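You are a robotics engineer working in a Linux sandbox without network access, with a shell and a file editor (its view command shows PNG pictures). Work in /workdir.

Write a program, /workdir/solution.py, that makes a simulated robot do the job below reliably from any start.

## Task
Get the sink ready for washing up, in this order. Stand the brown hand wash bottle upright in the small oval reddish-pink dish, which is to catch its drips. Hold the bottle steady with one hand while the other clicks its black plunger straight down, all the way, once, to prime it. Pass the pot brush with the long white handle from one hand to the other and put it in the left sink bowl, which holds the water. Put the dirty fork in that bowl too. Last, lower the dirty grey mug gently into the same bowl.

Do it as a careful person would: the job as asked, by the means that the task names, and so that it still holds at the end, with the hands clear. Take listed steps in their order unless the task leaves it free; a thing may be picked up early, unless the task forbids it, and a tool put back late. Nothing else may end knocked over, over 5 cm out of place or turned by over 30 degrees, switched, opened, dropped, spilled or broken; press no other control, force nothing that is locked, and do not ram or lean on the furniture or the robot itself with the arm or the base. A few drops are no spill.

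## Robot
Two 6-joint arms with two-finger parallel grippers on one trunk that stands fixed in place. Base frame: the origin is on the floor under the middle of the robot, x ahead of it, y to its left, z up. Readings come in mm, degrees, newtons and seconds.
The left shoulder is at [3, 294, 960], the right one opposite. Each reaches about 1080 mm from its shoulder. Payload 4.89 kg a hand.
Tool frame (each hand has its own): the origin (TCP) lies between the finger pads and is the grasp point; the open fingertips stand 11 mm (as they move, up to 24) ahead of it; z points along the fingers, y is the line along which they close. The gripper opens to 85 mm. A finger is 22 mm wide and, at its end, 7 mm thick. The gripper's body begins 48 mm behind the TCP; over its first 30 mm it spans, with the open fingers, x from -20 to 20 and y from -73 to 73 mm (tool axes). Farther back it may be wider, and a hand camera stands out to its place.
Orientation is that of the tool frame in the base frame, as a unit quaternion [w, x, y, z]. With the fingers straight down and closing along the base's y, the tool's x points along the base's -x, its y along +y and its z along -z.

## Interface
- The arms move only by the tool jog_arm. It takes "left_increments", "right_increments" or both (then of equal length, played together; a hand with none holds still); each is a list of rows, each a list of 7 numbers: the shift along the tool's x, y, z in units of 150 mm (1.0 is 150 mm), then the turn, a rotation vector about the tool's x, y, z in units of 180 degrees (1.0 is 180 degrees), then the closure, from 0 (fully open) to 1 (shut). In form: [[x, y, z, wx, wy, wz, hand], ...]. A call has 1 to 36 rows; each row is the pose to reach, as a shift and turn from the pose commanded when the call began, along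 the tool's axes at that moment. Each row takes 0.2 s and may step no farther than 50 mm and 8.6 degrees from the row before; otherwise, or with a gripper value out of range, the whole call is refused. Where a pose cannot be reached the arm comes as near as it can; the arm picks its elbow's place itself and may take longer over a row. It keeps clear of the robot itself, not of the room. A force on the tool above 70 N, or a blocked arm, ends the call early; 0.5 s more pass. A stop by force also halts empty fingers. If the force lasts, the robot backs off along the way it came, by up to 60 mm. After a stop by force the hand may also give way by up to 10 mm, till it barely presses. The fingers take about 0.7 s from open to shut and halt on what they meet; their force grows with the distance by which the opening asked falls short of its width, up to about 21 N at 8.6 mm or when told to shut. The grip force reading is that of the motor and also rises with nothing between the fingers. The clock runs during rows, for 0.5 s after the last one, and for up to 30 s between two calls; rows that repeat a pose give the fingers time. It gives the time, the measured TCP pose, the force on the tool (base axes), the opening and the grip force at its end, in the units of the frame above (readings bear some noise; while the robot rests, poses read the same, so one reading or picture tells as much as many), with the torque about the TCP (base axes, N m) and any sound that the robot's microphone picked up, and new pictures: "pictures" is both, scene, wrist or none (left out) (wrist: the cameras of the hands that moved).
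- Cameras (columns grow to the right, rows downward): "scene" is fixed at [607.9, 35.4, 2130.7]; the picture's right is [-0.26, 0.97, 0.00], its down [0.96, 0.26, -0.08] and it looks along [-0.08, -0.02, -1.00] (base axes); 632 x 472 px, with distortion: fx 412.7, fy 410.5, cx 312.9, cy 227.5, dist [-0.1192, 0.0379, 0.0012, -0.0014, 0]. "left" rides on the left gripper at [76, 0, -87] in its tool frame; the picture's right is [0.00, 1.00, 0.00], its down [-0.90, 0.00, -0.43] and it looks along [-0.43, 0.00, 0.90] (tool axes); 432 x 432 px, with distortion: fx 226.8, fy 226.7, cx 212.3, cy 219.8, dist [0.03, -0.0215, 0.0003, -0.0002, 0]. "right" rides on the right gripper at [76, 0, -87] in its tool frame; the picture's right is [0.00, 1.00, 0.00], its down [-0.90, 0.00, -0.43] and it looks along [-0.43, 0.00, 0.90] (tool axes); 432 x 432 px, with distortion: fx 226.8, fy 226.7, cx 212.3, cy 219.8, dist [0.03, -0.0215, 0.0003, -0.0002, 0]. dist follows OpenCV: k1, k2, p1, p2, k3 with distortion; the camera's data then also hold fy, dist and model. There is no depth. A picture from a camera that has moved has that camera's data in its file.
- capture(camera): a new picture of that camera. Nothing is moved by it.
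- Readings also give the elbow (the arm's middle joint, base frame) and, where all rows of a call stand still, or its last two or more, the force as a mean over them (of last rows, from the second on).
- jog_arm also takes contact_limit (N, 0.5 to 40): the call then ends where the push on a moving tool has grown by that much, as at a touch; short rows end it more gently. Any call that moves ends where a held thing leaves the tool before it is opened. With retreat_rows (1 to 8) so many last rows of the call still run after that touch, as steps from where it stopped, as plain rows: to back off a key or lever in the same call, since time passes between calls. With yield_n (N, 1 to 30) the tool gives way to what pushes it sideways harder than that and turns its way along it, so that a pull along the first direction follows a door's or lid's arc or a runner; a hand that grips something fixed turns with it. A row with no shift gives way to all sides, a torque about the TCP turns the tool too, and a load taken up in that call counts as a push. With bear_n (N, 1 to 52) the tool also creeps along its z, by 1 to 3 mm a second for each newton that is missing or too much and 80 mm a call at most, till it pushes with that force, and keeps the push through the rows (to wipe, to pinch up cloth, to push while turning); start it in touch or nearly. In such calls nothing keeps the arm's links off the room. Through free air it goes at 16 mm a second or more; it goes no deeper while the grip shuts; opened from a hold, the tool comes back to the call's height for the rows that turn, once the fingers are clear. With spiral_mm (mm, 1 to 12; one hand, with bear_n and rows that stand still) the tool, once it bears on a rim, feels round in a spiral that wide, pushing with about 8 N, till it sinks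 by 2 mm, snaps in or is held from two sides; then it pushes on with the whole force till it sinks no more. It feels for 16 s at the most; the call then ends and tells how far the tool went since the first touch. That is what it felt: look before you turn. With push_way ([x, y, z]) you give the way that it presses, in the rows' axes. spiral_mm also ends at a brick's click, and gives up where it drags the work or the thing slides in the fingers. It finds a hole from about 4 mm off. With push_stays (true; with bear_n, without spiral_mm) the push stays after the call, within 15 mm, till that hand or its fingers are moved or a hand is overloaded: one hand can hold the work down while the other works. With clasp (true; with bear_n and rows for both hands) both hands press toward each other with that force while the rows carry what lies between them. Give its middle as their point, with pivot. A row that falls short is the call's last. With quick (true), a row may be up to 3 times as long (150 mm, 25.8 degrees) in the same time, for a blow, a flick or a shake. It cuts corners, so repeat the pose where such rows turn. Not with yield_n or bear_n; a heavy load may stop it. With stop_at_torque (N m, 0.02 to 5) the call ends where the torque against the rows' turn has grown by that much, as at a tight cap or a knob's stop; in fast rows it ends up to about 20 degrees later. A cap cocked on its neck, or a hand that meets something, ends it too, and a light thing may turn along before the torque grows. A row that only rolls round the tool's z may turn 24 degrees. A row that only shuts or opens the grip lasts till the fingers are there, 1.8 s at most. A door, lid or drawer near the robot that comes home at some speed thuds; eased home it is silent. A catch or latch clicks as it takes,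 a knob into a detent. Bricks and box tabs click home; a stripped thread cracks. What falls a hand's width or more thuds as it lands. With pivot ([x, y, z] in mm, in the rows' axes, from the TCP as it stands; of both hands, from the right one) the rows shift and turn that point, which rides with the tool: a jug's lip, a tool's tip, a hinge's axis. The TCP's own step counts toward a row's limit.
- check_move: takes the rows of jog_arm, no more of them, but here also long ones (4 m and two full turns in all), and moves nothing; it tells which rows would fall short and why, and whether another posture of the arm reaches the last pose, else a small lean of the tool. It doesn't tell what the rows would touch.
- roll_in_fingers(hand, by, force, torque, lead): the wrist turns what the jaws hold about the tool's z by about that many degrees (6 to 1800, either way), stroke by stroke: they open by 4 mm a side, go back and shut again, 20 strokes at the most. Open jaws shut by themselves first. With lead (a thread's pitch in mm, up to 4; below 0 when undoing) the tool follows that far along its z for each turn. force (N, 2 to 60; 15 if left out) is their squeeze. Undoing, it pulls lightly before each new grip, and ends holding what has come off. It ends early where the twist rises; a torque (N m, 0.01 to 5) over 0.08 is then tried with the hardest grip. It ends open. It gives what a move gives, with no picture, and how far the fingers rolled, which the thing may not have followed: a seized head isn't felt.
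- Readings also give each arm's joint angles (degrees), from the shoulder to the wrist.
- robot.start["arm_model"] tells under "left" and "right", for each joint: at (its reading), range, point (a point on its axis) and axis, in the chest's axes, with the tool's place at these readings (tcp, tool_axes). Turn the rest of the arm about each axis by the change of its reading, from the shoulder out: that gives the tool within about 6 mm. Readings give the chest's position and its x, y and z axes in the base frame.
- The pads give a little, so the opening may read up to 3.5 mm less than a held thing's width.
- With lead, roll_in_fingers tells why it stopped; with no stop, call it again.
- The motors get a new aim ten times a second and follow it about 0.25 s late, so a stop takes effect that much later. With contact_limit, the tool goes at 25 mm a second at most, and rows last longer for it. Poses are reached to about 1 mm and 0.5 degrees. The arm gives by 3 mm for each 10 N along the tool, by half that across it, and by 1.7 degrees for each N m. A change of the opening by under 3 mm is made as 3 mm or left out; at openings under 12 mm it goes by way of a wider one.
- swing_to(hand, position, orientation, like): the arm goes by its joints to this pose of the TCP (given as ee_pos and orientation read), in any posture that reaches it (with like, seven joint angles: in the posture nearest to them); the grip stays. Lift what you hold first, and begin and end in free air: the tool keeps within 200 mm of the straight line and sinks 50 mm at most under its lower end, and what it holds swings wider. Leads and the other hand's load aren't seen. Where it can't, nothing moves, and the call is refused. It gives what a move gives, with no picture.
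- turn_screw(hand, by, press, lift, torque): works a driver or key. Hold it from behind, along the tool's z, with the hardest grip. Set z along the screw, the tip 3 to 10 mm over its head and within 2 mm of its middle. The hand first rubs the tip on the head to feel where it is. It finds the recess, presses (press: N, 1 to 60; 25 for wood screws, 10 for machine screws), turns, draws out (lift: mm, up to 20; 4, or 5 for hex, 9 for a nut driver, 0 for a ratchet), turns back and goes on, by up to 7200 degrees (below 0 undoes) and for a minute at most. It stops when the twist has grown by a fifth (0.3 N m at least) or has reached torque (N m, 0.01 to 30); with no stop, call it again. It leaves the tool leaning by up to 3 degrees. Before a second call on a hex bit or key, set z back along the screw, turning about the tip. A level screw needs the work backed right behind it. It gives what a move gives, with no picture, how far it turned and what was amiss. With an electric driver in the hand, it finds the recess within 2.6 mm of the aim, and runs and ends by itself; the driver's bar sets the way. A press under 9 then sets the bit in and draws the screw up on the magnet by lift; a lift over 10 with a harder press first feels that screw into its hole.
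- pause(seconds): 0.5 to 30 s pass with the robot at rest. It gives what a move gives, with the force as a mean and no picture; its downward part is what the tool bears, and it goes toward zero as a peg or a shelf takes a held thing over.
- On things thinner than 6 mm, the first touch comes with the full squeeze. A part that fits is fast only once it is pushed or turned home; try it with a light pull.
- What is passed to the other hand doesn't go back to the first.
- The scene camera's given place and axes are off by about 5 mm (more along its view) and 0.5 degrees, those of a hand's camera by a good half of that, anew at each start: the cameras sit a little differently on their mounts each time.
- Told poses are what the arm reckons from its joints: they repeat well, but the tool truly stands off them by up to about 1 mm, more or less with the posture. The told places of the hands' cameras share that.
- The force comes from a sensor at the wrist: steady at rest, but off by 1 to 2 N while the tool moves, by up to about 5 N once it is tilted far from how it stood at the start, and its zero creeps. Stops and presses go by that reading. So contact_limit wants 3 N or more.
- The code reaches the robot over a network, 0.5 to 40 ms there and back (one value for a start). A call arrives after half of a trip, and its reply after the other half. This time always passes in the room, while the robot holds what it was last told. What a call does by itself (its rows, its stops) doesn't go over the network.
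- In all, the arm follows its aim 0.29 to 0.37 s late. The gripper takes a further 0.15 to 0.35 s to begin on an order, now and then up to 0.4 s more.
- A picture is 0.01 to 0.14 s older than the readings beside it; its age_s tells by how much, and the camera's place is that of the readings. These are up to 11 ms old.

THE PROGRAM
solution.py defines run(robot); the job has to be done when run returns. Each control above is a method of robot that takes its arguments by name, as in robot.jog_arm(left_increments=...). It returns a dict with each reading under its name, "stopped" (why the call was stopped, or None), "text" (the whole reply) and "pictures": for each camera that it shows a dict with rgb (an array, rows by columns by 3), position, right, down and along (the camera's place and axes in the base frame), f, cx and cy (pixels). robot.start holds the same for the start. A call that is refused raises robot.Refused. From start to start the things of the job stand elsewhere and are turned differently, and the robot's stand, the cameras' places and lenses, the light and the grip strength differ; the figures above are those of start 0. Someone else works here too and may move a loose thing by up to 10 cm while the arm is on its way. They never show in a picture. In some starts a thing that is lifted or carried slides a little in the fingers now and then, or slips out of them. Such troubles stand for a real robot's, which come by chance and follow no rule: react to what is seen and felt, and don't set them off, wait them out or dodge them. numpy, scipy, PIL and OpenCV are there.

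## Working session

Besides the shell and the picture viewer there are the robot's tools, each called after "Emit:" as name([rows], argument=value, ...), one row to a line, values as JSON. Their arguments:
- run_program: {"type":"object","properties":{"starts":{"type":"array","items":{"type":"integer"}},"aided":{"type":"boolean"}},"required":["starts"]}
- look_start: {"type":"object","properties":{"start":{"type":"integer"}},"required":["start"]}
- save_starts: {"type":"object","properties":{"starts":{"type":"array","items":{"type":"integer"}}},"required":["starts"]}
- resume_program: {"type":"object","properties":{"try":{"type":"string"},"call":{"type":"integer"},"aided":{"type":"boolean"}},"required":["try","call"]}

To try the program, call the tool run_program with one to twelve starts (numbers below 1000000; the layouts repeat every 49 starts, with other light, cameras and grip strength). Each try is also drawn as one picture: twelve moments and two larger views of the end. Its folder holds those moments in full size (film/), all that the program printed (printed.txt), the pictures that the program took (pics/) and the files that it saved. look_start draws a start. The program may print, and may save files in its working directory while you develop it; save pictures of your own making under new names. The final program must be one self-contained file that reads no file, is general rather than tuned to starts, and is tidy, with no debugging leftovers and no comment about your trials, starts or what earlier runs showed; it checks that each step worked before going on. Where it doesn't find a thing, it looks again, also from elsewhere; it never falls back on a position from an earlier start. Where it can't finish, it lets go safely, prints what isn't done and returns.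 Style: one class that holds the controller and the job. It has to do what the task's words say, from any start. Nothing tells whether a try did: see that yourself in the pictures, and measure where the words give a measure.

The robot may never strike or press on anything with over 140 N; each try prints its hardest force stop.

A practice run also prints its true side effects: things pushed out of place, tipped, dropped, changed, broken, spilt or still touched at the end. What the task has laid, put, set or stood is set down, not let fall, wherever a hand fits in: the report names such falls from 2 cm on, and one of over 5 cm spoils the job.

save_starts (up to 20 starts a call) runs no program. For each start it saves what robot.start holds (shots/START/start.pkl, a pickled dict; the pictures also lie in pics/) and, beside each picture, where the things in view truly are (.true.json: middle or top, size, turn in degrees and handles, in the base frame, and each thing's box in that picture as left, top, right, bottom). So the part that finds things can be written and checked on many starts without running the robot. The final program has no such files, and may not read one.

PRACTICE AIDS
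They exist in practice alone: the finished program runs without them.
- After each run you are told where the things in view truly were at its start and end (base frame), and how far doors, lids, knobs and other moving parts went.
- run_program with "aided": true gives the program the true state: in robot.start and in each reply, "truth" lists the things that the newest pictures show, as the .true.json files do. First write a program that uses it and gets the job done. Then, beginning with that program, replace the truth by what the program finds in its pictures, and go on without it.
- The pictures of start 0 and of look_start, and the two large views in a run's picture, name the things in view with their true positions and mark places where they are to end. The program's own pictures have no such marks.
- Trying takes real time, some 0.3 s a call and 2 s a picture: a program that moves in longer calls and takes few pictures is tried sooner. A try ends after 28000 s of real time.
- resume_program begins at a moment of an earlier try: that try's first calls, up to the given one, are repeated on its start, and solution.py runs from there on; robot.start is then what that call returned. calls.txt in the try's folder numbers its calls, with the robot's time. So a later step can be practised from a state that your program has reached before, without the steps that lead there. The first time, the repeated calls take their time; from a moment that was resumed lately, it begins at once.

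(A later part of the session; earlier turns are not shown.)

```bash
cd /workdir && sed -n 400,800p src/3_job.py
```

```text
            x, y = body[..., 0], body[..., 1]
            firm = np.isfinite(surface_height(x, y)) & (x > COUNTER_EDGE + 30) & (basin_inset(body) < -35)
            cost = np.where(firm.all(1), np.abs((self.sink @ poses)[:, 1, 3]) / 60, np.inf)
        elif name == "bottle":
            twist = np.arange(0, 360, 7.5)
            return (self.things["dish"] @ shift(0, 0, DISH_FLOOR) @ turn("z", twist),
                    (np.abs(wrap(twist, 180)) / 25) ** 1.5)
        else:
            steps = np.arange(-110, 111, 22)
            x, y, yaw, slant = grid(steps, steps, np.arange(0, 360, 15), (0, 10, 20, 29) if name == "brush" else 0)
            afloat = np.maximum(WATER - 4, BOWL_FLOOR + 22 + 90 * np.sin(np.radians(slant)))
            poses = shift(x, y, afloat if name == "brush" else BOWL_FLOOR) @ turn("z", yaw) @ turn("y", slant)
            x, y, _, radius = carried(poses, BULK[name]).T
            inside = np.min(np.minimum(130 - np.abs(x), 145 - np.abs(y)) - radius, 0)
            cost = 2 * np.exp(-inside / 14) + slant / 5
        poses, cost = poses[cost < 18], cost[cost < 18]
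        taken = [carried(np.linalg.inv(self.sink) @ pose, BULK[other])
                 for other, pose in [*self.things.items(), *self.booked.items()] if other != name]
        taken = np.vstack(taken + [DRAIN] * (name != "brush")) * (1, 1, 0, 1)
        body = carried(poses, BULK[name])
        room = np.min(sphere_distance(body[..., :3] * (1, 1, 0), taken) - body[..., 3], 1)
        return self.sink @ poses, cost + 4 * np.exp(-np.maximum(room, -30) / 14)

    def berth_strain(self, hand, load, tools, partner=None):
        """The strain of coming down to these tool poses with a load, and of drawing back without it."""
        opening, spare = GRIP_OPENING[load[0]], self.spared(load[0])
        total = self.strain(hand, tools, opening, load, spare, partner, resting=True)
        able = np.isfinite(total)
        for clear in (shift(0, 0, HOVER) @ tools[able], tools[able] @ shift(0, 0, -STANDOFF)):
            total[able] += self.strain(hand, clear, opening, None, spare, partner) / 2
        return total

    def best_berth(self, hand, load, berths, shunned=(), unreached=()):
        """The tool pose that best sets a load down in one of the berths, and its cost.

        It is best unlike the shunned poses, and nearer in posture to the present pose than to the unreached ones.
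        """
        tools, partner = berths[0] @ np.linalg.inv(load[1]), self.rest_bulk(OTHER[hand])
        cost = berths[1] + self.effort(hand, tools)
        for distance, angle in (apart(tools, tool) for tool in shunned):
            cost += 4 * (distance < 50) + 8 * (angle < 25)
        for tool in unreached:
            joints = arm_joints(hand, tools)
            cost += 30 * (length(joints - arm_joints(hand, tool)) < length(joints - self.joints(hand)))
        best, total = cheapest(cost, lambda part: self.berth_strain(hand, load, tools[part], partner), 150)
        return (None, total) if best is None else (tools[best], total)

    @staticmethod
    def spared(name):
        """The things that are no obstacle while this one is handled."""
        return ("bottle", "dish") if name == "bottle" else (name,)

    def berth_cost(self, name, aside=False):
        """A function of a hand and its grip that tells how well the thing could then be set down."""
        berths = self.berths(name, aside)
        return lambda hand, hold: self.best_berth(hand, (name, np.linalg.inv(hold)), berths)[1]

    def best_grip(self, name, hands, onward, among=None):
        """The hand and the grip that suit both the thing's place and the `onward` cost of what follows."""
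        holds, awkward = among or grips(name)
        tools, spare = self.things[name] @ holds, self.spared(name)
        costs, choices = [], []
        for hand in hands:
            cost = awkward + self.effort(hand, tools)
            for back, weight in ((0, 1.0), (STANDOFF / 2, 0.5), (STANDOFF, 0.5)):
                cost += weight * self.strain(hand, tools @ shift(0, 0, -back), GRIP_OPENING[name], None, spare,
                                             self.rest_bulk(OTHER[hand]))
            shortlist = np.argsort(cost)[:30]
            costs += list(cost[shortlist])
            choices += [(hand, hold) for hold in holds[shortlist]]
        best, _ = cheapest(np.array(costs), lambda part: onward(*choices[part[0]]))
        return (None, None) if best is None else choices[best]

    def grasp(self, name, hand, hold):
        """Shut a hand on a thing, looking again on the last stretch. Tells whether it holds it."""
        if hand is None:
            print(f"No hand can get at the {name} where it seems to be.")
            return False
        planned = self.things[name]

        def still_there():
            return self.spot(name, hand) and max(np.divide(apart(planned, self.things[name]), (18, 12))) < 1

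        self.park(OTHER[hand])
        self.set_fingers(hand, GRIP_OPENING[name])
        if not self.travel(hand, planned @ hold @ shift(0, 0, -STANDOFF)):
            return False
        for back in (0.45 * STANDOFF, 0.0):
            if not still_there():
                break
            untouched = self.feel(hand, self.things[name] @ hold @ shift(0, 0, -back), limit=6)
        else:
            if still_there() and apart(self.pose(hand), self.things[name] @ hold)[0] < 9:
                if not untouched:
                    self.back_off(hand, 1.5)
                if self.pinch(hand, name, self.things[name]):
                    return True
        self.back_off(hand, STANDOFF + place_of(np.linalg.inv(planned @ hold) @ self.pose(hand))[2])
        return False

    def lift(self, name, hand, hold):
        """Take hold of a thing and lift it. Tells whether it came along."""
        if self.grasp(name, hand, hold):
            self.line(hand, shift(0, 0, 14) @ self.pose(hand), 5)
            if self.holds(hand):
                self.back_off(hand, 50)
        return self.holds(hand)

    def put_down(self, hand, aside=False):
        """Carry the load to a berth and let go of it there. Tells whether it did; if not, the load has slipped out.

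        A load that comes to rest too high may stand on something, and is taken to another berth. If it rests
        just as high there, it has slid down in the fingers.
        """
        name, shunned, unreached, leeway = self.load[hand][0], [], [], 9.0
        hover, into_dish = HOVER + SAG * (name == "bottle"), name == "bottle" and not aside
        while self.holds(hand):
            self.park(OTHER[hand])
            goal, _ = self.best_berth(hand, self.load[hand], self.berths(name, aside), shunned, unreached)
            if goal is None or len(shunned) == TRIES:
                raise RuntimeError(f"there is no place within reach for the {name}")
            shunned.append(goal)
            if not self.travel(hand, shift(0, 0, hover) @ goal):
                unreached.append(goal)
                continue
            aim = self.guide_bottle(hand, goal) if into_dish else goal
            if aim is not None and self.lower(hand, aim):
                height = place_of(self.pose(hand) - aim)[2]
                if self.bottle_sits(hand) if into_dish else height < leeway:
                    self.release(hand)
                    return True
                leeway = height + 4
            self.line(hand, shift(0, 0, max(hover - place_of(self.pose(hand) - goal)[2], 15)) @ self.pose(hand), 8)
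        return False

    def guide_bottle(self, hand, goal):
        """Bring the bottle upright close over the dish, with both in view. Gives the tool pose that sets it down.

        Gives None where the dish has been moved or the bottle sits so that this takes a new plan.
        """
        berth = goal @ self.load[hand][1]
        self.watch(hand, place_of(berth) + [0, 0, 70], (goal, goal @ shift(0, 0, -STANDOFF)))
        for height in (HOVER - 10, 20):
            if not self.holds(hand):
                return None
            self.spot_load(hand)
            self.spot("dish", OTHER[hand])
            offset = place_of(self.things["dish"] - berth) * (1, 1, 0)
            goal = shift(*offset) @ berth @ np.linalg.inv(self.load[hand][1])
            if length(offset) > 20 or np.isinf(self.berth_strain(hand, self.load[hand], goal[None])[0]):
                return None
            self.line(hand, shift(0, 0, height) @ goal, 5)
        return goal

    def bottle_sits(self, hand):
        """Whether the held bottle is seen to stand upright on the floor of the dish."""
        bottle = self.spot_load(hand)
        self.spot("dish", OTHER[hand])
        offset = place_of(bottle - self.things["dish"] @ shift(0, 0, DISH_FLOOR))
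        return length(offset[:2]) < 15 and offset[2] < 9 and bottle[2, 2] > np.cos(np.radians(6))

    def lower(self, hand, goal):
        """Lower the load toward its berth till it comes to rest. Tells whether it is still held."""
        afloat = self.load[hand][0] == "brush" and place_of(goal)[2] < COUNTER
        for _ in range(2):
            self.feel(hand, shift(0, 0, 0 if afloat else -12) @ goal, pace=3)
            if not self.holds(hand) or place_of(self.pose(hand) - goal)[2] < 4:
                break
        return self.holds(hand)

    def release(self, hand):
        name, in_tool = self.load[hand]
        self.things[name], self.load[hand] = self.pose(hand) @ in_tool, None
        if name == "bottle":
            self.duck(hand)
        self.set_fingers(hand, GRIP_OPENING[name])
        self.back_off(hand)

    def duck(self, hand):
        """If the bottle has slid in the fingers, loosen them and bring them down, so that its nozzle cannot catch."""
        slid = place_of(self.pose(hand) - self.things["bottle"])[2] - COLLAR
        tools = shift(0, 0, -slid * np.array([1.0, 0.6, 0.3])) @ self.pose(hand)
        strain = sum(self.strain(hand, tools @ shift(0, 0, -back), GRIP_OPENING["bottle"], None, self.spared("bottle"))
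                     for back in (0, STANDOFF))
        if slid > 5 and np.isfinite(strain).any():
            self.set_fingers(hand, 33.0)
            self.feel(hand, tools[np.argmax(np.isfinite(strain))], limit=7)

    def move(self, name, aside=False):
        """Find a thing, take it to its berth and set it down. Tells whether that went well."""
        self.find(name)
        hand, hold = self.best_grip(name, HANDS, self.berth_cost(name, aside))
        return self.lift(name, hand, hold) and self.put_down(hand, aside)

    # ---- the steps

    def bottle_in_dish(self):
        if not self.spot("dish", self.find("bottle")):
            self.find("dish")
        return length(place_of(self.things["bottle"] - self.things["dish"])[:2]) < 18

    def stand_bottle(self):
        self.find("dish")
        return self.move("bottle") and self.bottle_in_dish()

    def keep_bottle_standing(self):
        return self.bottle_in_dish() or self.stand_bottle()

    def presses(self, holder, hold, bottle):
        """Tool poses of the other hand with its shut fingertips on the plunger, and their cost."""
        heading, dip = grid(np.arange(0, 360, 15), (90, 80, 70))
        top = place_of(bottle @ shift(0, 0, PUMP_TOP + 11 * np.cos(np.radians(dip))))  # aslant, an edge touches first
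        tools = shift(*top.T) @ pointing(heading, dip) @ shift(0, 0, -fingertip(0))
        partner = self.bulk(holder, bottle @ hold, 26.0)
        strain = sum(self.strain(OTHER[holder], shift(0, 0, rise) @ tools, 0.0, None, ("bottle",), partner)
                     for rise in (-PUMP_STROKE, 50))
        return tools, strain + (90 - dip) / 5

    def press(self, holder):
        """Push the plunger of the held bottle down with the other hand. Tells whether it went all the way."""
        presser, in_tool = OTHER[holder], self.load[holder][1]
        tools, cost = self.presses(holder, np.linalg.inv(in_tool), self.pose(holder) @ in_tool)
        touch = tools[np.argmin(cost + self.effort(presser, tools))]
        self.set_fingers(presser, 0.0)
        if not self.travel(presser, shift(0, 0, 50) @ touch):
            return False
        self.line(presser, shift(0, 0, 3) @ touch, 6)
        idle, steady, downward = self.force(presser), self.moment(holder), -self.pose(presser)[2, :3]
        self.play(presser, self.pose(presser)[None].repeat(30, 0), bear_n=26, push_way=downward.tolist())
        depth, push = place_of(touch - self.pose(presser))[2], (self.force(presser) - idle)[2]
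        on_fingers = length(self.moment(holder) - steady) > 0.25  # the nozzle may have come down on them too soon
        self.line(presser, shift(0, 0, 50) @ touch, 8)
        return (1.3 if on_fingers else -3) < depth - PUMP_STROKE < 8 and push > 18

    def prime_pump(self):
        if not self.keep_bottle_standing():
            return False
        bottle = self.things["bottle"]
        holder, hold = self.best_grip("bottle", HANDS, lambda hand, hold: self.presses(hand, hold, bottle)[1].min(),
                                      steadying_grips())
        if not self.grasp("bottle", holder, hold):
            return False
        try:
            pressed = self.press(holder)
            self.park(OTHER[holder])
        finally:
            self.release(holder)
        return pressed

    def tail_grips(self, taker):
        """The grips with which a hand may take the brush over by its tail, and their cost up to its berth."""
        roll, lean = grid((-15, 0, 15), (-10, -22, -34, -46, -58))
        holds, onward = handle_grips(-78, 0, roll, lean, 5), self.berth_cost("brush")
        return holds, np.abs(roll) / 30 + np.abs(lean) / 40 + [onward(taker, hold) for hold in holds]

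    def taking_strain(self, giver, tool, brush, holds):
        """The strain of each of the other hand's grips on a brush that a hand holds out."""
        partner = np.vstack([self.bulk(giver, tool, 15.0), carried(brush, BULK["brush"][-2:])])
        return sum(self.strain(OTHER[giver], brush @ holds @ shift(0, 0, -back), GRIP_OPENING["brush"], None,
                               ("brush",), partner) for back in (0, STANDOFF))

    def best_meeting(self, giver, in_tool, holds, onward):
        """The tool pose in which a hand best holds the brush out to the other one, and its cost."""
        middle = np.clip(self.in_sink_frame(np.zeros((1, 3)))[0, 1], -60, 400)
        x, y, z, yaw = grid((-190, -110), np.arange(middle + 90, min(middle - 100, 0), -90), (1000, 1110),
                            np.arange(0, 360, 20))
        brushes = self.sink @ shift(x, y, z) @ turn("z", yaw)
        tools = brushes @ np.linalg.inv(in_tool)
        cost = self.strain(giver, tools, 15.0, ("brush", in_tool), ("brush",), self.rest_bulk(OTHER[giver]))
        drawn_back = arm_joints(giver, tools @ shift(0, 0, -STANDOFF))
        cost[posture_slack(drawn_back, GRIP_OPENING["brush"]) < 1] = np.inf
        cost += length(np.c_[x + 110, y, z - 1000]) / 80 + self.whim(len(cost))  # best low over the bowl, as it drips

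        def taking(part):
            return np.min(onward - onward.min() + self.taking_strain(giver, tools[part[0]], brushes[part[0]], holds))

        best, total = cheapest(cost + onward.min(), taking)
        return (None, total) if best is None else (tools[best], total)

    def pass_brush(self, giver):
        """Hand the brush over in the air. Tells whether the other hand has it.

        If not, it has slipped out, or it sat so badly in the fingers that it has been laid down for a new grip.
        """
        taker = OTHER[giver]
        self.set_fingers(taker, GRIP_OPENING["brush"])
        takes = self.tail_grips(taker)
        for _ in range(2):
            self.park(taker)
            meeting, _ = self.best_meeting(giver, self.load[giver][1], *takes)
            if meeting is not None and self.travel(giver, meeting) and self.take_over(giver, *takes):
                self.taker, self.load[giver] = taker, None
                self.set_fingers(giver, GRIP_OPENING["brush"])
                self.back_off(giver)
                self.park(giver)
                return self.holds(taker)
            if not self.holds(giver):
                return False
        self.put_down(giver, aside=True)
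        return False

    def take_over(self, giver, holds, onward):
        """Let the other hand look how the brush is held out, and shut on its tail. Tells whether it has a hold."""
        taker = OTHER[giver]
        self.watch(giver, place_of(self.pose(giver)))
        if not self.holds(giver):
            return False
        brush = self.spot_load(giver)
        cost = onward + self.taking_strain(giver, self.pose(giver), brush, holds)
        tool = brush @ holds[np.argmin(cost)]
        if np.isinf(cost.min()) or not self.travel(taker, tool @ shift(0, 0, -STANDOFF)):
            return False
        self.feel(taker, tool, limit=6)
        if apart(self.pose(taker), tool)[0] < 8 and self.pinch(taker, "brush", brush):
            return True
        self.line(taker, tool @ shift(0, 0, -STANDOFF), 12)
        return False

    def book_mug_berth(self):
        """Keep the best place for the mug free of the brush and the fork."""
        if "mug" in self.things:
            hand, hold = self.best_grip("mug", HANDS, self.berth_cost("mug"))
            if hand:
                in_tool = np.linalg.inv(hold)
                self.booked["mug"] = self.best_berth(hand, ("mug", in_tool), self.berths("mug"))[0] @ in_tool

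    def move_brush(self):
        if self.taker:  # it slipped out after the pass, and must not go back to the first hand
            return self.put_in_bowl("brush", [self.taker])
        self.book_mug_berth()
        self.find("brush")
        takes = {hand: self.tail_grips(OTHER[hand]) for hand in HANDS}
        giver, hold = self.best_grip("brush", HANDS,
                                     lambda hand, hold: self.best_meeting(hand, np.linalg.inv(hold), *takes[hand])[1])
        if giver is None:  # only the hand that must take it over gets at it: that one first lays it out for the other
            self.move("brush", aside=True)
            return False
        return (self.lift("brush", giver, hold) and self.pass_brush(giver) and self.put_down(self.taker)
                and self.settled("brush", self.taker))

    def put_in_bowl(self, name, hands=HANDS):
        """Set a thing down in the left bowl. One that has slipped into it is taken up again and set down."""
        finder = self.find(name)
        slipped_in = self.in_bowl(name) and self.settled(name, finder)
        hand, hold = self.best_grip(name, hands, self.berth_cost(name))
        if hand is None and slipped_in:
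            print(f"The {name} has slipped into the left bowl, and no hand can get at it to set it down anew.")
            return True
        return self.lift(name, hand, hold) and self.put_down(hand) and self.settled(name, hand)

    def in_bowl(self, name):
        return name in self.things and bowl_inset(self.last_place(name), "left") > 0

    def settled(self, name, hand):
        """Look into the left bowl to see how its contents have settled. Tells whether the thing is among them."""
        if self.look_at(hand, place_of(self.sink) + [0, 0, WATER]):
            for thing in filter(self.in_bowl, ("brush", "fork", "mug")):
                self.spot(thing, hand)
        return self.in_bowl(name)

    def let_go(self):
        """Set down whatever is still held, on the counter or else on what lies below it."""
        for hand in HANDS:
            with contextlib.suppress(RuntimeError):
                if self.load[hand]:
                    self.put_down(hand, aside=True)
            if self.load[hand]:
                self.feel(hand, shift(0, 0, BOWL_FLOOR - place_of(self.pose(hand))[2]) @ self.pose(hand))
                self.release(hand)

    def run(self):
        steps = [("stand the bottle in the dish", self.stand_bottle),
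                 ("prime the pump", self.prime_pump),
                 ("pass the brush into the left bowl", self.move_brush),
                 ("put the fork into the left bowl", lambda: self.put_in_bowl("fork")),
                 ("lower the mug into the left bowl", lambda: self.put_in_bowl("mug")),
                 ("see that the bottle still stands in the dish", self.keep_bottle_standing)]
        try:
            self.survey()
            while steps:
                if steps[0][1]():
                    print("Done:", steps.pop(0)[0])
                    self.failures = 0
                elif self.failures < TRIES:
                    self.failures += 1
                else:
                    raise RuntimeError("try after try has failed")
            for hand in HANDS:
                self.park(hand)
        except (RuntimeError, self.robot.Refused) as trouble:
            print(f"Stopped: {trouble}.")
            print("Not done:", "; ".join(words for words, _ in steps) or "clearing the hands away")
            self.let_go()


def run(robot):
    SinkJob(robot).run()
```

```bash
cd /workdir && cat mock.py mock2.py
```

```text
import os; os.environ['OMP_NUM_THREADS']=os.environ['OPENBLAS_NUM_THREADS']='1'
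import sys,pickle,time,io,contextlib,copy
exec(open('src/1_head.py').read()+open('src/2_vision.py').read()+open('src/3_job.py').read()+open('dev.py').read())
from tab import things
MOCK=True
class Refused(Exception): pass
class Mock:
    Refused=Refused
    def __init__(s,n):
        s.start=pickle.load(open(f'shots/{n}/start.pkl','rb')); s.tr=copy.deepcopy(things(n)); s.start['truth']=list(s.tr.values()); s.rep=dict(s.start); s.t=0
        s.T={h:SinkJob.pose(type('x',(),{'reading':s.start}),h) for h in HANDS}; s.mingap=(99,None)
    def jog_arm(s,**kw):
        rep=dict(s.rep); rep['stopped']=None; rep['text']=''; rep['truth']=None
        fr=sys._getframe(1); st=[]
        while fr: st.append(fr.f_code.co_name); fr=fr.f_back
        for h in HANDS:
            rows=kw.get(h+'_increments')
            if rows is None: continue
            rows=np.array(rows); assert 1<=len(rows)<=36 and np.isfinite(rows).all()
            P=shift(*(rows[:,:3]*150).T); P[:,:3,:3]=Rotation.from_rotvec(rows[:,3:6]*np.pi).as_matrix(); P=s.T[h]@P
            A=np.concatenate([[s.T[h]],P]); d,a=apart(A[:-1],A[1:])
            if d.max()>50 or a.max()>8.6: raise Refused(f'step {d.max()} {a.max()} {st}')
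            q=arm_joints(h,A); 
            if posture_slack(q,40).min()<-4 or np.abs(np.diff(q,axis=0)).max()>30: print('!!! JUMP',np.abs(np.diff(q,axis=0)).max(0),st[:7])
            T=P[-1]
            if 'contact_limit' in kw and 'lower' in st:
                nm,inn=s.job.load[h]; z={'bottle':914,'brush':700 if (T@inn)[2,3]<900 else 924}.get(nm,750); dz=z-(T@inn)[2,3]
                if dz>0: T=shift(0,0,dz)@T; rep['stopped']='touch'
            if 'bear_n' in kw: T=shift(0,0,-18)@T
            rep[h+'_contact_force']=[0,0,26*('bear_n' in kw)]
            s.T[h]=T; s.t+=0.5+(0.2*len(rows) if 'contact_limit' not in kw else max(0.2*len(rows),d.sum()/25))
            rep[h+'_ee_pos']=list(T[:3,3]); rep[h+'_orientation']=list(np.roll(Rotation.from_matrix(T[:3,:3]).as_quat(),1))
            rep[h+'_joint angles']=list(np.insert(arm_joints(h,T),2,0))
            w=85*(1-rows[-1,6])
            if w<1:
                w=rep[h+'_width'] if rep[h+'_width']<27 else 0
                if ('grasp' in st or 'take_over' in st) and 'set_fingers' in st:
                    f=sys._getframe(1)
                    while 'name' not in f.f_locals and f.f_code.co_name!='take_over': f=f.f_back
                    w={'bottle':25,'brush':14,'fork':7,'mug':3}[f.f_locals.get('name','brush')]
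            rep[h+'_width']=w
        rep['t']=s.t; s.rep=rep; return rep
class MockJob(DevJob):
    def check_cameras(self): pass
    def spot_load(self,hand): return self.pose(hand)@self.load[hand][1]
    def find_sink(self):
        b=self.robot.truth['left sink bowl']['top']; self.sink=shift(b[0],b[1],0.)
    def spot(self,name,hand,around=None):
        self.robot.n+=1
        if name not in self.things: self.things[name]=true_pose(name,self.robot.truth[_NAMES[name]])
        return True
def one(n,verbose=False):
    m=Mock(n); j=MockJob(Spy(m)); m.job=j; t=time.process_time()
    if verbose: j.run(); return
    buf=io.StringIO()
    with contextlib.redirect_stdout(buf):
        try: j.run()
        except Exception as e:
            import traceback; print('Stopped: EXC',traceback.format_exc()[-600:])
    L=buf.getvalue().split('\n')
    _print(n,f'sim {m.t:.0f}s calls {j.robot.n} cpu {time.process_time()-t:.0f}',' '.join(l.split()[1][0]+l.split()[2][0].upper() for l in L if l.startswith('   grip')),'sep',[l.split('sep ')[1].split()[0] for l in L if 'berth' in l and 'sep' in l][1:],[l.strip() for l in L if 'Stopped' in l or 'Not done' in l or 'FAILED' in l or '!!!' in l or 'SUM' in l],flush=True)
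    open(f'v/mock{n}.txt','w').write(buf.getvalue())
if __name__=='__main__':
    if len(sys.argv)==2: one(int(sys.argv[1]),True)
    else:
        import multiprocessing as mp
        with mp.Pool(2) as p: list(p.imap_unordered(one,range(int(sys.argv[1]),int(sys.argv[2])) if sys.argv[1]!='l' else map(int,sys.argv[2:])))
# mock with one slip of a thing: mock2.py name when(lift|travel) layouts...
import sys
exec(open('mock.py').read().split("if __name__")[0])
NAME,WHEN=sys.argv[1:3]
_j=Mock.jog_arm
def jog(s,**kw):
    rep=_j(s,**kw); fr=sys._getframe(1); st=[]
    while fr: st.append(fr.f_code.co_name); fr=fr.f_back
    for h in HANDS:
        L=s.job.load[h]
        if h+'_increments' in kw and L and L[0]==NAME and not getattr(s,'done',0) and (('travel' in st) if WHEN=='travel' else ('back_off' in st and 'lift' in st)):
            s.done=1; rep[h+'_width']=0.
    return rep
Mock.jog_arm=jog
def spot(self,name,hand,around=None):
    self.robot.n+=1
    if name not in self.things or (name==NAME and getattr(self.robot.r,'done',0)==1):
        self.things[name]=true_pose(name,self.robot.truth[_NAMES[name]])
        if getattr(self.robot.r,'done',0)==1: self.robot.r.done=2
    return True
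MockJob.spot=spot
import multiprocessing as mp
with mp.Pool(2) as p: list(p.imap_unordered(one,map(int,sys.argv[3:])))
```

```bash
cd /workdir && cat dev.py | head -120; ls runs/057*; ls runs | tail; nproc
```

```text
# ======================= DEV OVERLAY =======================
import pickle as _pk, time as _tm, json as _js, sys as _sys
np.set_printoptions(precision=1, suppress=True, linewidth=200)
_LOG=[]; _print=print
def print(*a,**k):
    t=' '.join(str(x) for x in a); _LOG.append(t)
    if MOCK: _print(t)
    else:
        open('log.txt','a').write(t+'\n')
        if t.startswith(('Stopped','Not done','calls','SUM')): _print(t[:260])
_NAMES={'bottle':'hand wash bottle','dish':'trinket dish','brush':'pot brush','fork':'dirty fork','mug':'dirty mug'}
def _things(rep):
    t=rep.get('truth')
    if t is None: return {}
    return {x['name']:x for x in (t['things'] if isinstance(t,dict) else t)}
def true_pose(name,t):
    P=shift(t['centre'][0],t['centre'][1],t['foot_top_z'][0])@turn('z',t['yaw'])
    if name=='mug': P=P@shift(-19,0,0)
    if name=='brush': P=P@shift(0,-6,0); P[2,3]=t['centre'][2]-6
    return P
def tilt_of(pose): return np.degrees(np.arccos(np.clip(pose[..., 2, 2], -1, 1)))
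def _p(P): return f"{place_of(P)} yaw {heading_of(P):.0f} tilt {tilt_of(P):.0f}"
class Spy:
    def __init__(s,r): s.r=r; s.start=r.start; s.Refused=r.Refused; s.n=0; s.truth=_things(r.start); s.job=None; s.t0=_tm.time()
    def __getattr__(s,k):
        f=getattr(s.r,k)
        def g(**kw):
            rep=f(**kw); s.n+=1
            s.fresh=_things(rep); s.truth.update(s.fresh)
            if k=='capture': s.pic=rep['pictures'][kw['camera']]
            if k=='jog_arm':
                for h in HANDS:
                    if h+'_increments' in kw:
                        rows=kw[h+'_increments']; o={a:b for a,b in kw.items() if 'incr' not in a}
                        fr=_sys._getframe(1); st=[]
                        while fr and len(st)<5 and fr.f_code.co_name!='run': st.append(fr.f_code.co_name); fr=fr.f_back
                        snd=[x for x in rep['text'].split('\n') if 'sound' in x.lower() or 'heard' in x.lower()]
                        print(f"#{s.n} t{rep['t']:.1f} {h[0].upper()} {'<'.join(st[1:])} n{len(rows)} {o or ''} p{np.array(rep[h+'_ee_pos'])} F{np.array(rep[h+'_contact_force'])} M{np.round(rep[h+'_moment'],2).tolist()} w{rep[h+'_width']} g{rep[h+'_grip_force']} {rep['stopped'] or ''} {snd or ''}")
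            return rep
        return g
class DevJob(SinkJob):
    def play(self,hand,poses,**o):
        ok=super().play(hand,poses,**o)
        d,a=apart(self.pose(hand),poses[-1])
        if ok and (d>3 or a>1.5): print(f'   off by {d:.1f} mm {a:.1f} deg q',self.joints(hand),'want',arm_joints(hand,poses[-1]))
        if not ok and 'contact_limit' not in o: 
            print('SUM !!! NOT OK',self.robot.n,hand,round(d),round(a),self.reading['stopped']); print(self.reading['text'])
            if not MOCK: _pk.dump((hand,poses,self.pose(hand)),open(f'notok_{self.robot.n}.pkl','wb'))
        return ok
    def route(self,hand,goal,margin):
        t=_tm.process_time(); w=super().route(hand,goal,margin); t=_tm.process_time()-t
        if w is None or t>4: print(f'   route {hand} margin {margin} {"FAILED" if w is None else "ok"} {t:.1f}s')
        return w
    def best_grip(self,name,hands,onward,*a):
        t=_tm.process_time(); h,hold=super().best_grip(name,hands,onward,*a)
        if h:
            T=self.things[name]@hold; g=self.gaps(h,arm_joints(h,T),GRIP_OPENING[name],None,(name,'dish'),self.rest_bulk(OTHER[h])); print(f'   {"book" if _sys._getframe(1).f_code.co_name=="book_mug_berth" else "grip"} {name} {h} gaps {g[:22].min():.0f} {g[22:30].min():.0f} {g[30:].min():.0f} ahead {place_of(np.linalg.inv(hold)@shift(0,0,171))[2]:.0f} z{T[:3,2]*100} x{T[:3,0]*100} q{arm_joints(h,T)} {_tm.process_time()-t:.1f}s')
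        return h,hold
    def best_berth(self,hand,load,berths,shunned=(),unreached=()):
        T,c=super().best_berth(hand,load,berths,shunned,unreached)
        if _sys._getframe(1).f_code.co_name=='put_down' and np.isfinite(c):
            B=np.linalg.inv(self.sink)@T@load[1]; q=arm_joints(hand,T); g=self.gaps(hand,q,GRIP_OPENING[load[0]],None,('dish',))
            rel=wrap(heading_of(T@load[1])-heading_of(self.things['dish']),180) if load[0]=='bottle' else heading_of(B)
            b=carried(T@load[1],BULK[load[0]]); o=np.vstack([carried(P,BULK[n]) for n,P in self.things.items()])*(1,1,0,1); sep=np.min(sphere_distance(b[:,:3]*(1,1,0),o)-b[:,3])
            print(('SUM again' if shunned else '')+f'   berth {load[0]} {hand} K{place_of(B).round()} yaw {rel:.0f} tilt {tilt_of(B):.0f} cost {c:.1f} sep {sep:.0f} armgap {g[:22].min():.0f} q{q.round()}')
        return T,c
    def label(self,tag,name,cam,pic,extra=None):
        if MOCK: return
        _pk.dump(dict(pic=pic,truth=self.robot.fresh,all=dict(self.robot.truth),sink=self.sink,cam=cam,name=name,things=dict(self.things),load=dict(self.load),mount=dict(self.mount),
                      tools={h:self.pose(h) for h in HANDS},width={h:self.width(h) for h in HANDS},extra=extra),open(f'lab_{self.robot.n:03d}_{tag}_{name}_{cam}.pkl','wb'))
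    def find_sink(self):
        super().find_sink(); b=self.robot.truth.get('left sink bowl')
        print('   sink',flat(self.sink),b and b['top'],'mount',self.mount)
    def spot(self,name,hand,around=None):
        before=self.things.get(name); keep=dict(self.things); t0=_tm.process_time(); r=super().spot(name,hand,around); now=self.things; self.things=keep
        self.label('spot' if around is None else 'find',name,hand,self.robot.pic,(_FOUND[0],_FOUND[1],around)); self.things=now
        t=self.robot.fresh.get(_NAMES[name]); P=_FOUND[0]; msg=f'#{self.robot.n} spot {name} {hand} {"ok" if r else "NO"} match {_FOUND[1]:.1f} {_tm.process_time()-t0:.1f}s'
        if P is not None: msg+=f' K{flat(np.linalg.inv(self.sink)@P)}'
        big=not r
        if r and before is not None:
            d,a=apart(before,self.things[name]); msg+=f' moved {d:.1f} {a:.0f}'; big=d>15 and bowl_inset(self.last_place(name),'left')<0
        if t and P is not None:
            E=np.linalg.inv(true_pose(name,t))@P; msg+=f' err {place_of(E)} {heading_of(E):.0f} tilt {t["tilt"]}'; big|=r and length(place_of(E)[:2])>12
        print(('SUM ' if big else '')+msg)
        return r
    def holds(self,hand):
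        name=self.load[hand] and self.load[hand][0]; r=super().holds(hand)
        if name and not r: print('SUM lost',name,'call',self.robot.n,'w',self.width(hand),'at',_p(np.linalg.inv(self.sink)@self.things[name]))
        return r
    true_in={}
    def spot_load(self,hand):
        if MOCK: return super().spot_load(hand)
        name,B=self.load[hand]; pics=[]; cap=self.robot
        def view(c):
            v=SinkJob.view(self,c); p=dict(self.robot.pic); p['position']=p['position']+self.pose(c)[:3,:3]@self.mount[c]; pics.append(p); return v
        self.view=view; P=super().spot_load(hand); del self.view
        t=self.robot.fresh.get(_NAMES[name]) or self.robot.truth.get(_NAMES[name]); tool=self.pose(hand)
        scr=np.vstack([self.bulk(h,opening=self.width(h)) for h in HANDS])
        _pk.dump(dict(pics=pics,screens=scr,tool=tool,true=self.true_in.get(name,B),believed=B,found=self.load[hand][1],t=t,pump=self.robot.truth.get('black hand wash pump'),hand=hand,name=name,width=self.width(hand),sink=self.sink,things=dict(self.things),tools={h:self.pose(h) for h in HANDS}),open(f'hd_{self.robot.n:03d}.pkl','wb'))
        m=np.array([[0,0,93.]] if name=='bottle' else [[-3,8,6.]])
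        side=np.degrees(np.arccos(abs(np.array(pics[HANDS.index(OTHER[hand])]['along'])@tool[:3,1])))
        print(f'#{self.robot.n} HELD {name} change {apart(B,self.load[hand][1])[0]:.0f} mm {apart(B,self.load[hand][1])[1]:.0f} deg tilt {tilt_of(P):.0f} off-side {side:.0f}',t and f"centre err {apply(P,m)[0]-t['centre']} true tilt {t['tilt']}")
        return P
    def bottle_sits(self,hand):
        r=super().bottle_sits(hand); P=self.pose(hand)@self.load[hand][1]
        print(('' if r else 'SUM')+f"   sits {r} {place_of(P-self.things['dish'])} tilt {tilt_of(P):.1f}"); return r
    def take_over(self,giver,*a):
        r=super().take_over(giver,*a); print(('' if r else 'SUM')+f'   take {r} w {self.width(OTHER[giver])}'); return r
    def lower(self,hand,goal,*a):
        r=super().lower(hand,goal,*a); print(('' if r else 'SUM')+f'   lowered {r} {place_of(self.pose(hand)-goal)}'); return r
    def prime_pump(self):
        r=super().prime_pump()
        if not r: print('SUM prime failed',self.robot.n)
        return r
_FOUND=[None,0]; _locate=locate
def locate(*a,**k):
    _FOUND[:]=_locate(*a,**k); return tuple(_FOUND)
MOCK=False
runs/057_start174:
calls.txt
film
film.png
pics
printed.txt
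solution.py

runs/057_start175:
calls.txt
film
film.png
pics
printed.txt
solution.py

runs/057_start176:
calls.txt
film
film.png
pics
printed.txt
solution.py

runs/057_start177:
calls.txt
film
film.png
pics
printed.txt
solution.py

runs/057_start178:
calls.txt
film
film.png
pics
printed.txt
solution.py

runs/057_start179:
calls.txt
film
film.png
pics
printed.txt
solution.py

runs/057_start180:
calls.txt
film
film.png
pics
printed.txt
solution.py

runs/057_start181:
calls.txt
film
film.png
pics
printed.txt
solution.py

runs/057_start182:
calls.txt
film
film.png
pics
printed.txt
solution.py

runs/057_start183:
calls.txt
film
film.png
pics
printed.txt
solution.py

runs/057_start184:
calls.txt
film
film.png
pics
printed.txt
solution.py

runs/057_start185:
calls.txt
film
film.png
pics
printed.txt
solution.py
057_start179
057_start180
057_start181
057_start182
057_start183
057_start184
057_start185
058_start174
059_start174
060_start174
2
```

```bash
cd /workdir && cat src/2_vision.py | sed -n 150,384p
```

```text
        edge(np.insert(deck, 2, DECK - 2, 1), 25, cues=(40, 0, 0, -40, 15), probe=8),
        *(edge(np.insert(rim, 2, DECK, 1), 25, cues=(40, 0, 0, 0, 10)) for rim in (left, right)),
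        edge([(-319, 800, COUNTER), (-319, -600, COUNTER)], 50, cues=(40, 30, 0, 0, 15), probe=5),
        *(hoop(x, y, BOWL_FLOOR, 43, 43, 25, cues=(40, 0, 0, 0, 10)) for x, y in ((7, 22), (-22, -401)))])


OUTLINES = {"sink": [sink_outline()], "dish": [dish_outline()], "bottle": [bottle_outline()], "mug": [mug_outline()],
            "fork": [fork_outline((3, 8, 11, 3, 22)), fork_outline((3, 6, 12, 19, 2)),  # face up, face down
                     edgewise_fork_outline(1), edgewise_fork_outline(-1)],
            "brush": [brush_outline(bend) for bend in (-3, 0, 3)]}
HELD_OUTLINES = {"bottle": OUTLINES["bottle"], "brush": [raised_brush_outline()]}


def prepare(picture, screens):
    """What matching needs of a picture; `screens` are spheres that hide what lies behind them."""
    lens = np.array([[picture["f"], 0, picture["cx"]], [0, picture.get("fy", picture["f"]), picture["cy"]], [0, 0, 1]])
    distortion = np.array(picture.get("dist", [0.0] * 5))
    rgb = cv2.undistort(np.ascontiguousarray(picture["rgb"], np.float32), lens, distortion)
    light = np.log(rgb + 12)
    colour = light @ np.array([[1.6, 12, 5], [1.6, -12, 5], [1.6, 0, -10]], np.float32)
    directions, colours = [], []
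    for level, blur in enumerate(BLURS):
        smooth = cv2.GaussianBlur(light, (0, 0), 0.6 * 1.5 ** level) - cv2.GaussianBlur(light, (0, 0), 3 * 1.5 ** level)
        dx, dy = (cv2.Sobel(smooth, -1, *order, scale=1.5 ** level / 8) for order in ((1, 0), (0, 1)))
        tensor = np.stack([dx * dx - dy * dy, 2 * dx * dy, dx * dx + dy * dy], -2).mean(-1)
        tensor = cv2.GaussianBlur(tensor, (0, 0), 0.8 * blur)
        strongest = cv2.dilate(tensor[..., 2], np.ones((2 * round(2 * blur) + 1,) * 2, np.uint8))
        directions.append(tensor[..., :2] / np.sqrt((tensor[..., 2] + 1e-5) * (strongest + 1.5e-4))[..., None])
        colours.append(cv2.GaussianBlur(colour, (0, 0), 0.6 * blur))
    camera = shift(*picture["position"])
    camera[:3, :3] = Rotation.from_matrix(np.array([picture[a] for a in ("right", "down", "along")]).T).as_matrix()
    hidden = np.full(rgb.shape[:2], np.inf, np.float32)
    centres = apply(np.linalg.inv(camera), screens[:, :3])
    shell = np.vstack([ring(np.cos(a), np.cos(a), np.sin(a), 10) for a in np.linspace(-1.2, 1.2, 5)])
    for i in np.argsort(-centres[:, 2]):
        points = (centres[i] + screens[i, 3] * shell) @ lens.T
        if points[:, 2].min() > 5:
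            cv2.fillConvexPoly(hidden, cv2.convexHull((points[:, :2] / points[:, 2:]).astype(np.int32)), centres[i, 2])
    hidden[[0, -1]] = hidden[:, [0, -1]] = 0
    hidden = cv2.erode(hidden, np.ones((7, 7), np.uint8))
    return {"camera": camera, "lens": lens.astype(np.float32), "hidden": hidden,
            "directions": np.reshape(directions, (-1, 2)), "colours": np.reshape(colours, (-1, 3))}


def trace(outline, poses, view):
    """Pixel places, depths and outward directions of the pieces for each pose, and whether each faces the camera."""
    local = (np.linalg.inv(view["camera"]) @ poses).astype(np.float32)
    turns = np.moveaxis(local[:, :3, :3], 1, 0)
    centre = turns @ outline["centre"].T + local[:, :3, 3].T[..., None]
    axis = turns @ outline["axis"].T
    along = -np.sum(centre * axis, 0)
    toward = -centre - along * axis
    distance = np.sqrt(np.sum(toward ** 2, 0)) + 1e-3
    toward /= distance
    front = (outline["radius"] - outline["taper"] * along) / distance
    across = axis[[1, 2, 0]] * toward[[2, 0, 1]] - axis[[2, 0, 1]] * toward[[1, 2, 0]]
    radial = front * toward + outline["side"] * np.sqrt(np.maximum(1 - front ** 2, 0)) * across
    point = centre + outline["radius"] * radial
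    if outline["corner"].any():
        for i in (0, 1):
            way = turns[..., i, None]
            point += way * outline["corner"][:, i] * np.tanh(3 * np.sum(radial * way, 0))
    normal = radial[:2] + outline["taper"] * axis[:2]
    normal /= np.sqrt(np.sum(normal ** 2, 0)) + 1e-6
    shown = (np.abs(front) < 1) & (point[2] > 20) & (np.sum(centre * (turns @ outline["facing"].T), 0) <= 0)
    shown &= along < outline["steepest"] * distance
    depth = np.maximum(point[2], 20)
    pixel = point[:2] / depth * view["lens"].diagonal()[:2, None, None] + view["lens"][:2, 2, None, None]
    return pixel, depth, normal, shown


def cues_at(outline, poses, view, blur):
    """The cues, from -1 to 1, of each piece in a picture blurred by so many mm; zero where it is out of sight."""
    pixel, depth, normal, shown = trace(outline, poses, view)
    height, width = view["hidden"].shape
    scale = view["lens"][0, 0] / depth
    level = np.clip(np.log2(blur * scale / BLURS[0]) + 0.5, 0, len(BLURS) - 1).astype(np.int32) * (height * width)

    def index(outward):
        column, row = (pixel + outward * normal + 0.5).astype(np.int32)
        return np.clip(row, 0, height - 1) * width + np.clip(column, 0, width - 1)

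    middle, inner = index(0), index(-np.maximum(outline["probe"] * scale, 1))
    outer = index(np.maximum(np.maximum(outline["probe"], 2 * blur) * scale, 1))
    shown &= depth < np.minimum(view["hidden"].take(inner), view["hidden"].take(outer))
    direction = view["directions"].take(middle + level, 0)
    along = direction[..., 0] * (normal[0] ** 2 - normal[1] ** 2) + direction[..., 1] * 2 * normal[0] * normal[1]
    step = np.tanh(view["colours"].take(inner + level, 0) - view["colours"].take(outer + level, 0))
    return np.dstack([along, step, np.full_like(along, -min(1.3 / blur, 1) ** 0.75)]) * shown[..., None]


def agreement(outlines, poses, views, blur, demand=1.0):
    """For each pose, how much the pictures speak for the best of the outlines; `demand` scales what is asked."""
    def total(outline, part):
        cues = sum(cues_at(outline, poses[part], view, blur) for view in views)
        cues[..., 4] *= demand[part, None]
        return cues.reshape(len(part), -1) @ outline["cues"].ravel() / 100

    demand = np.broadcast_to(demand, len(poses))
    parts = np.array_split(np.arange(len(poses)), len(poses) // 400 + 1)
    return np.concatenate([np.max([total(outline, part) for outline in outlines], 0) for part in parts])


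def climb(score, states, spread, blur, random, samples=80):
    """The best state near any of the given ones and its score, by sampling ever closer in ever sharper pictures."""
    covariance = np.tile(np.diag(np.square(spread)), (len(states), 1, 1))
    for blur in np.geomspace(blur, 0.8, 12):
        root = np.swapaxes(np.linalg.cholesky(covariance), 1, 2)
        steps = random.normal(size=(len(states), samples, len(spread))) @ root
        values = score((states[:, None] + steps).reshape(-1, len(spread)), blur).reshape(len(states), samples)
        best = np.argsort(-values, 1)[:, :samples // 6]
        elite = np.take_along_axis(steps, best[..., None], 1)
        states = states + elite.mean(1)
        covariance = 0.35 * covariance + 0.65 * np.swapaxes(elite, 1, 2) @ elite / elite.shape[1]
        kept = np.argsort(-np.take_along_axis(values, best, 1).mean(1))[:max(len(states) * 3 // 4, 3)]
        states, covariance = states[kept], covariance[kept]
    values = score(states, blur)
    return states[np.argmax(values)], values.max()


def search(score, states, spacing, blur, random):
    """The best state and its score, climbed to from the highest peaks of a grid of states."""
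    values, peaks = score(states, blur), []
    states = states[np.argsort(-values)[:3000]]
    while len(states) and len(peaks) < 24:
        peaks.append(states[0])
        states = states[np.any(np.abs(states - states[0]) > 2.5 * np.array(spacing), 1)]
    return climb(score, np.array(peaks), 0.8 * np.array(spacing), blur, random)


def surface_height(x, y):
    """The height of the bare counter, sink deck or bowl floor; NaN where nothing can lie."""
    points = np.stack([x, y, np.full_like(x, DECK + 8)], -1)
    height = np.where(basin_inset(points) > 0, BOWL_FLOOR, top_height(x, y))
    return np.where((x > COUNTER_EDGE - 10) & (box_distance(points, FURNITURE) > 0), height, np.nan)


def lying(name, states, dish=None):
    """Poses in the sink frame of a thing at rest at (x, y, yaw); the bottle may stand in a dish at (x, y)."""
    x, y, yaw = states.T
    z = surface_height(x, y)
    if name == "brush":
        z = np.where(bowl_inset(states, "left") > 0, WATER, z + 14)
    if name == "bottle" and dish is not None:
        z = z + DISH_FLOOR * (length(states[:, :2] - dish[:2]) < 30)
    return shift(x, y, np.nan_to_num(z, nan=-1e5)) @ turn("z", yaw)


def locate(name, views, sink, middle, reach, random, last=None, dish=None):
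    """The pose of a thing at rest within reach of a point of the sink frame, and how well it matches.

    The place and heading (x, y, yaw) at which it was last seen count a little in favour of a pose.
    """
    step, twist, period, give = SEARCH_STEPS[name]
    offsets = np.arange(-reach, reach + 1, step)
    x, y = grid(middle[0] + offsets, middle[1] + offsets)
    places = np.c_[x, y, 0 * x][np.hypot(x - middle[0], y - middle[1]) <= reach]
    centres = sink @ lying(name, places, dish) @ shift(*MIDDLE[name])
    places = places[np.any([in_frame(place_of(centres), view) for view in views], 0)]
    if not len(places):
        return None, 0.0

    def score(states, blur):
        poses = shift(0, 0, states[:, 3]) @ sink @ lying(name, states[:, :3], dish)
        demand = np.interp(bowl_inset(states, "left"), OPEN_WATER, (1.0, WET_DEMAND))
        value = agreement(OUTLINES[name], poses, views, blur, demand) - (states[:, 3] / give) ** 2
        if last is not None:
            value += np.exp(-(length(states[:, :2] - last[:2]) / 15) ** 2)
            value += np.exp(-(wrap(states[:, 2] - last[2], period) / 15) ** 2)
        return value

    twists = np.arange(0, period, twist)[:, None] * [0, 0, 1]
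    states = np.pad((places[:, None] + twists).reshape(-1, 3), ((0, 0), (0, 1)))
    found = [search(score, states, (step, step, twist, give / 2), 0.55 * step, random)]
    if last is not None:
        found += [climb(score, np.tile(np.r_[last, 0], (3, 1)), (size, size, size, give / 2), size / 2, random)
                  for size in (2.5, 6.0)]
    state, value = max(found, key=lambda pair: pair[1])
    return sink @ lying(name, state[None, :3], dish)[0], value


def locate_held(name, views, tool, in_tool, random):
    """The pose in the tool frame of a thing that may have slid and swung between the pads, and how well it matches."""
    def moved(states):
        x, y, z, swing, lean, spin = states.T
        return turn("y", swing) @ turn("z", lean) @ turn("x", spin) @ shift(x, y, z) @ in_tool

    def score(states, blur):
        held = moved(states)
        askew = np.degrees(held[:, 1, 2]) * (name == "bottle")  # the pads keep its collar square between them
        match = agreement(HELD_OUTLINES[name], tool @ held, views, blur, HELD_DEMAND)
        return match - length(states / PLAY[name]) - (askew / 1.5) ** 2

    states = grid(np.arange(-40, 41, 5), 0, np.arange(-15, 16, 5), np.arange(-48, 49, 4), (-3, 0, 3), 0)
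    state, value = search(score, np.transpose(states), (5, 2, 5, 4, 3, 8), 3.0, random)
    return moved(state[None])[0], value


def locate_sink(views, random, last=None):
    """The sink frame and how well it matches, near its last pose or anywhere ahead of the robot."""
    def placed(states):
        return shift(states[:, 0], states[:, 1], 0) @ turn("z", states[:, 2])

    def score(states, blur):
        return agreement(OUTLINES["sink"], placed(states), views, blur)

    if last is None:
        states = np.transpose(grid(np.arange(450, 950, 14), np.arange(-900, 700, 14), np.arange(-12, 13, 4)))
        state, value = search(score, states, (14, 14, 4), 9.0, random)
    else:
        state, value = climb(score, flat(last)[None], (4, 4, 0.5), 3.0, random)
    return placed(state[None])[0], value


def in_frame(points, view):
    """Whether points lie in a picture or just outside it."""
    x, y, z = (apply(np.linalg.inv(view["camera"]), points) @ view["lens"].T).T
    height, width = view["hidden"].shape
    return (z > 20) & (np.abs(x / z / width - 0.5) < 0.6) & (np.abs(y / z / height - 0.5) < 0.6)


def mount_error(picture, tool, opening, random):
    """How far a hand's camera sits off its told place, in the tool frame, judged by the open finger pads."""
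    half, rubber, thick, tip, heel = 11.0, 1.0, 6.0, 10.0, -28.0
    face = [(-half, 0, heel + 8), (-half, 0, tip), (half, 0, tip)]
    flank = [(half, rubber, tip), (half, rubber, heel), (half, thick, heel), (half, thick, tip), (half, rubber, tip)]
    lines = np.array([*zip(face, face[1:]), *zip(flank, flank[1:])]) + (0, opening / 2, 0)
    outline = np.concatenate([edge(line * (1, side, 1), min(length(line[1] - line[0]) / 4, 4), cues=(30, 0, 0, 0, 0))
                              for line in lines for side in (1, -1)])
    views, offsets = [prepare(picture, np.zeros((0, 4)))], np.arange(-9, 9.1, 1.5)

    def score(states, blur):
        return agreement([outline], tool @ shift(*-states.T), views, blur / 2) - np.sum(states ** 2, 1) / 100

    return search(score, np.transpose(grid(offsets, offsets, offsets)), (1.5, 1.5, 1.5), 2.0, random)
```

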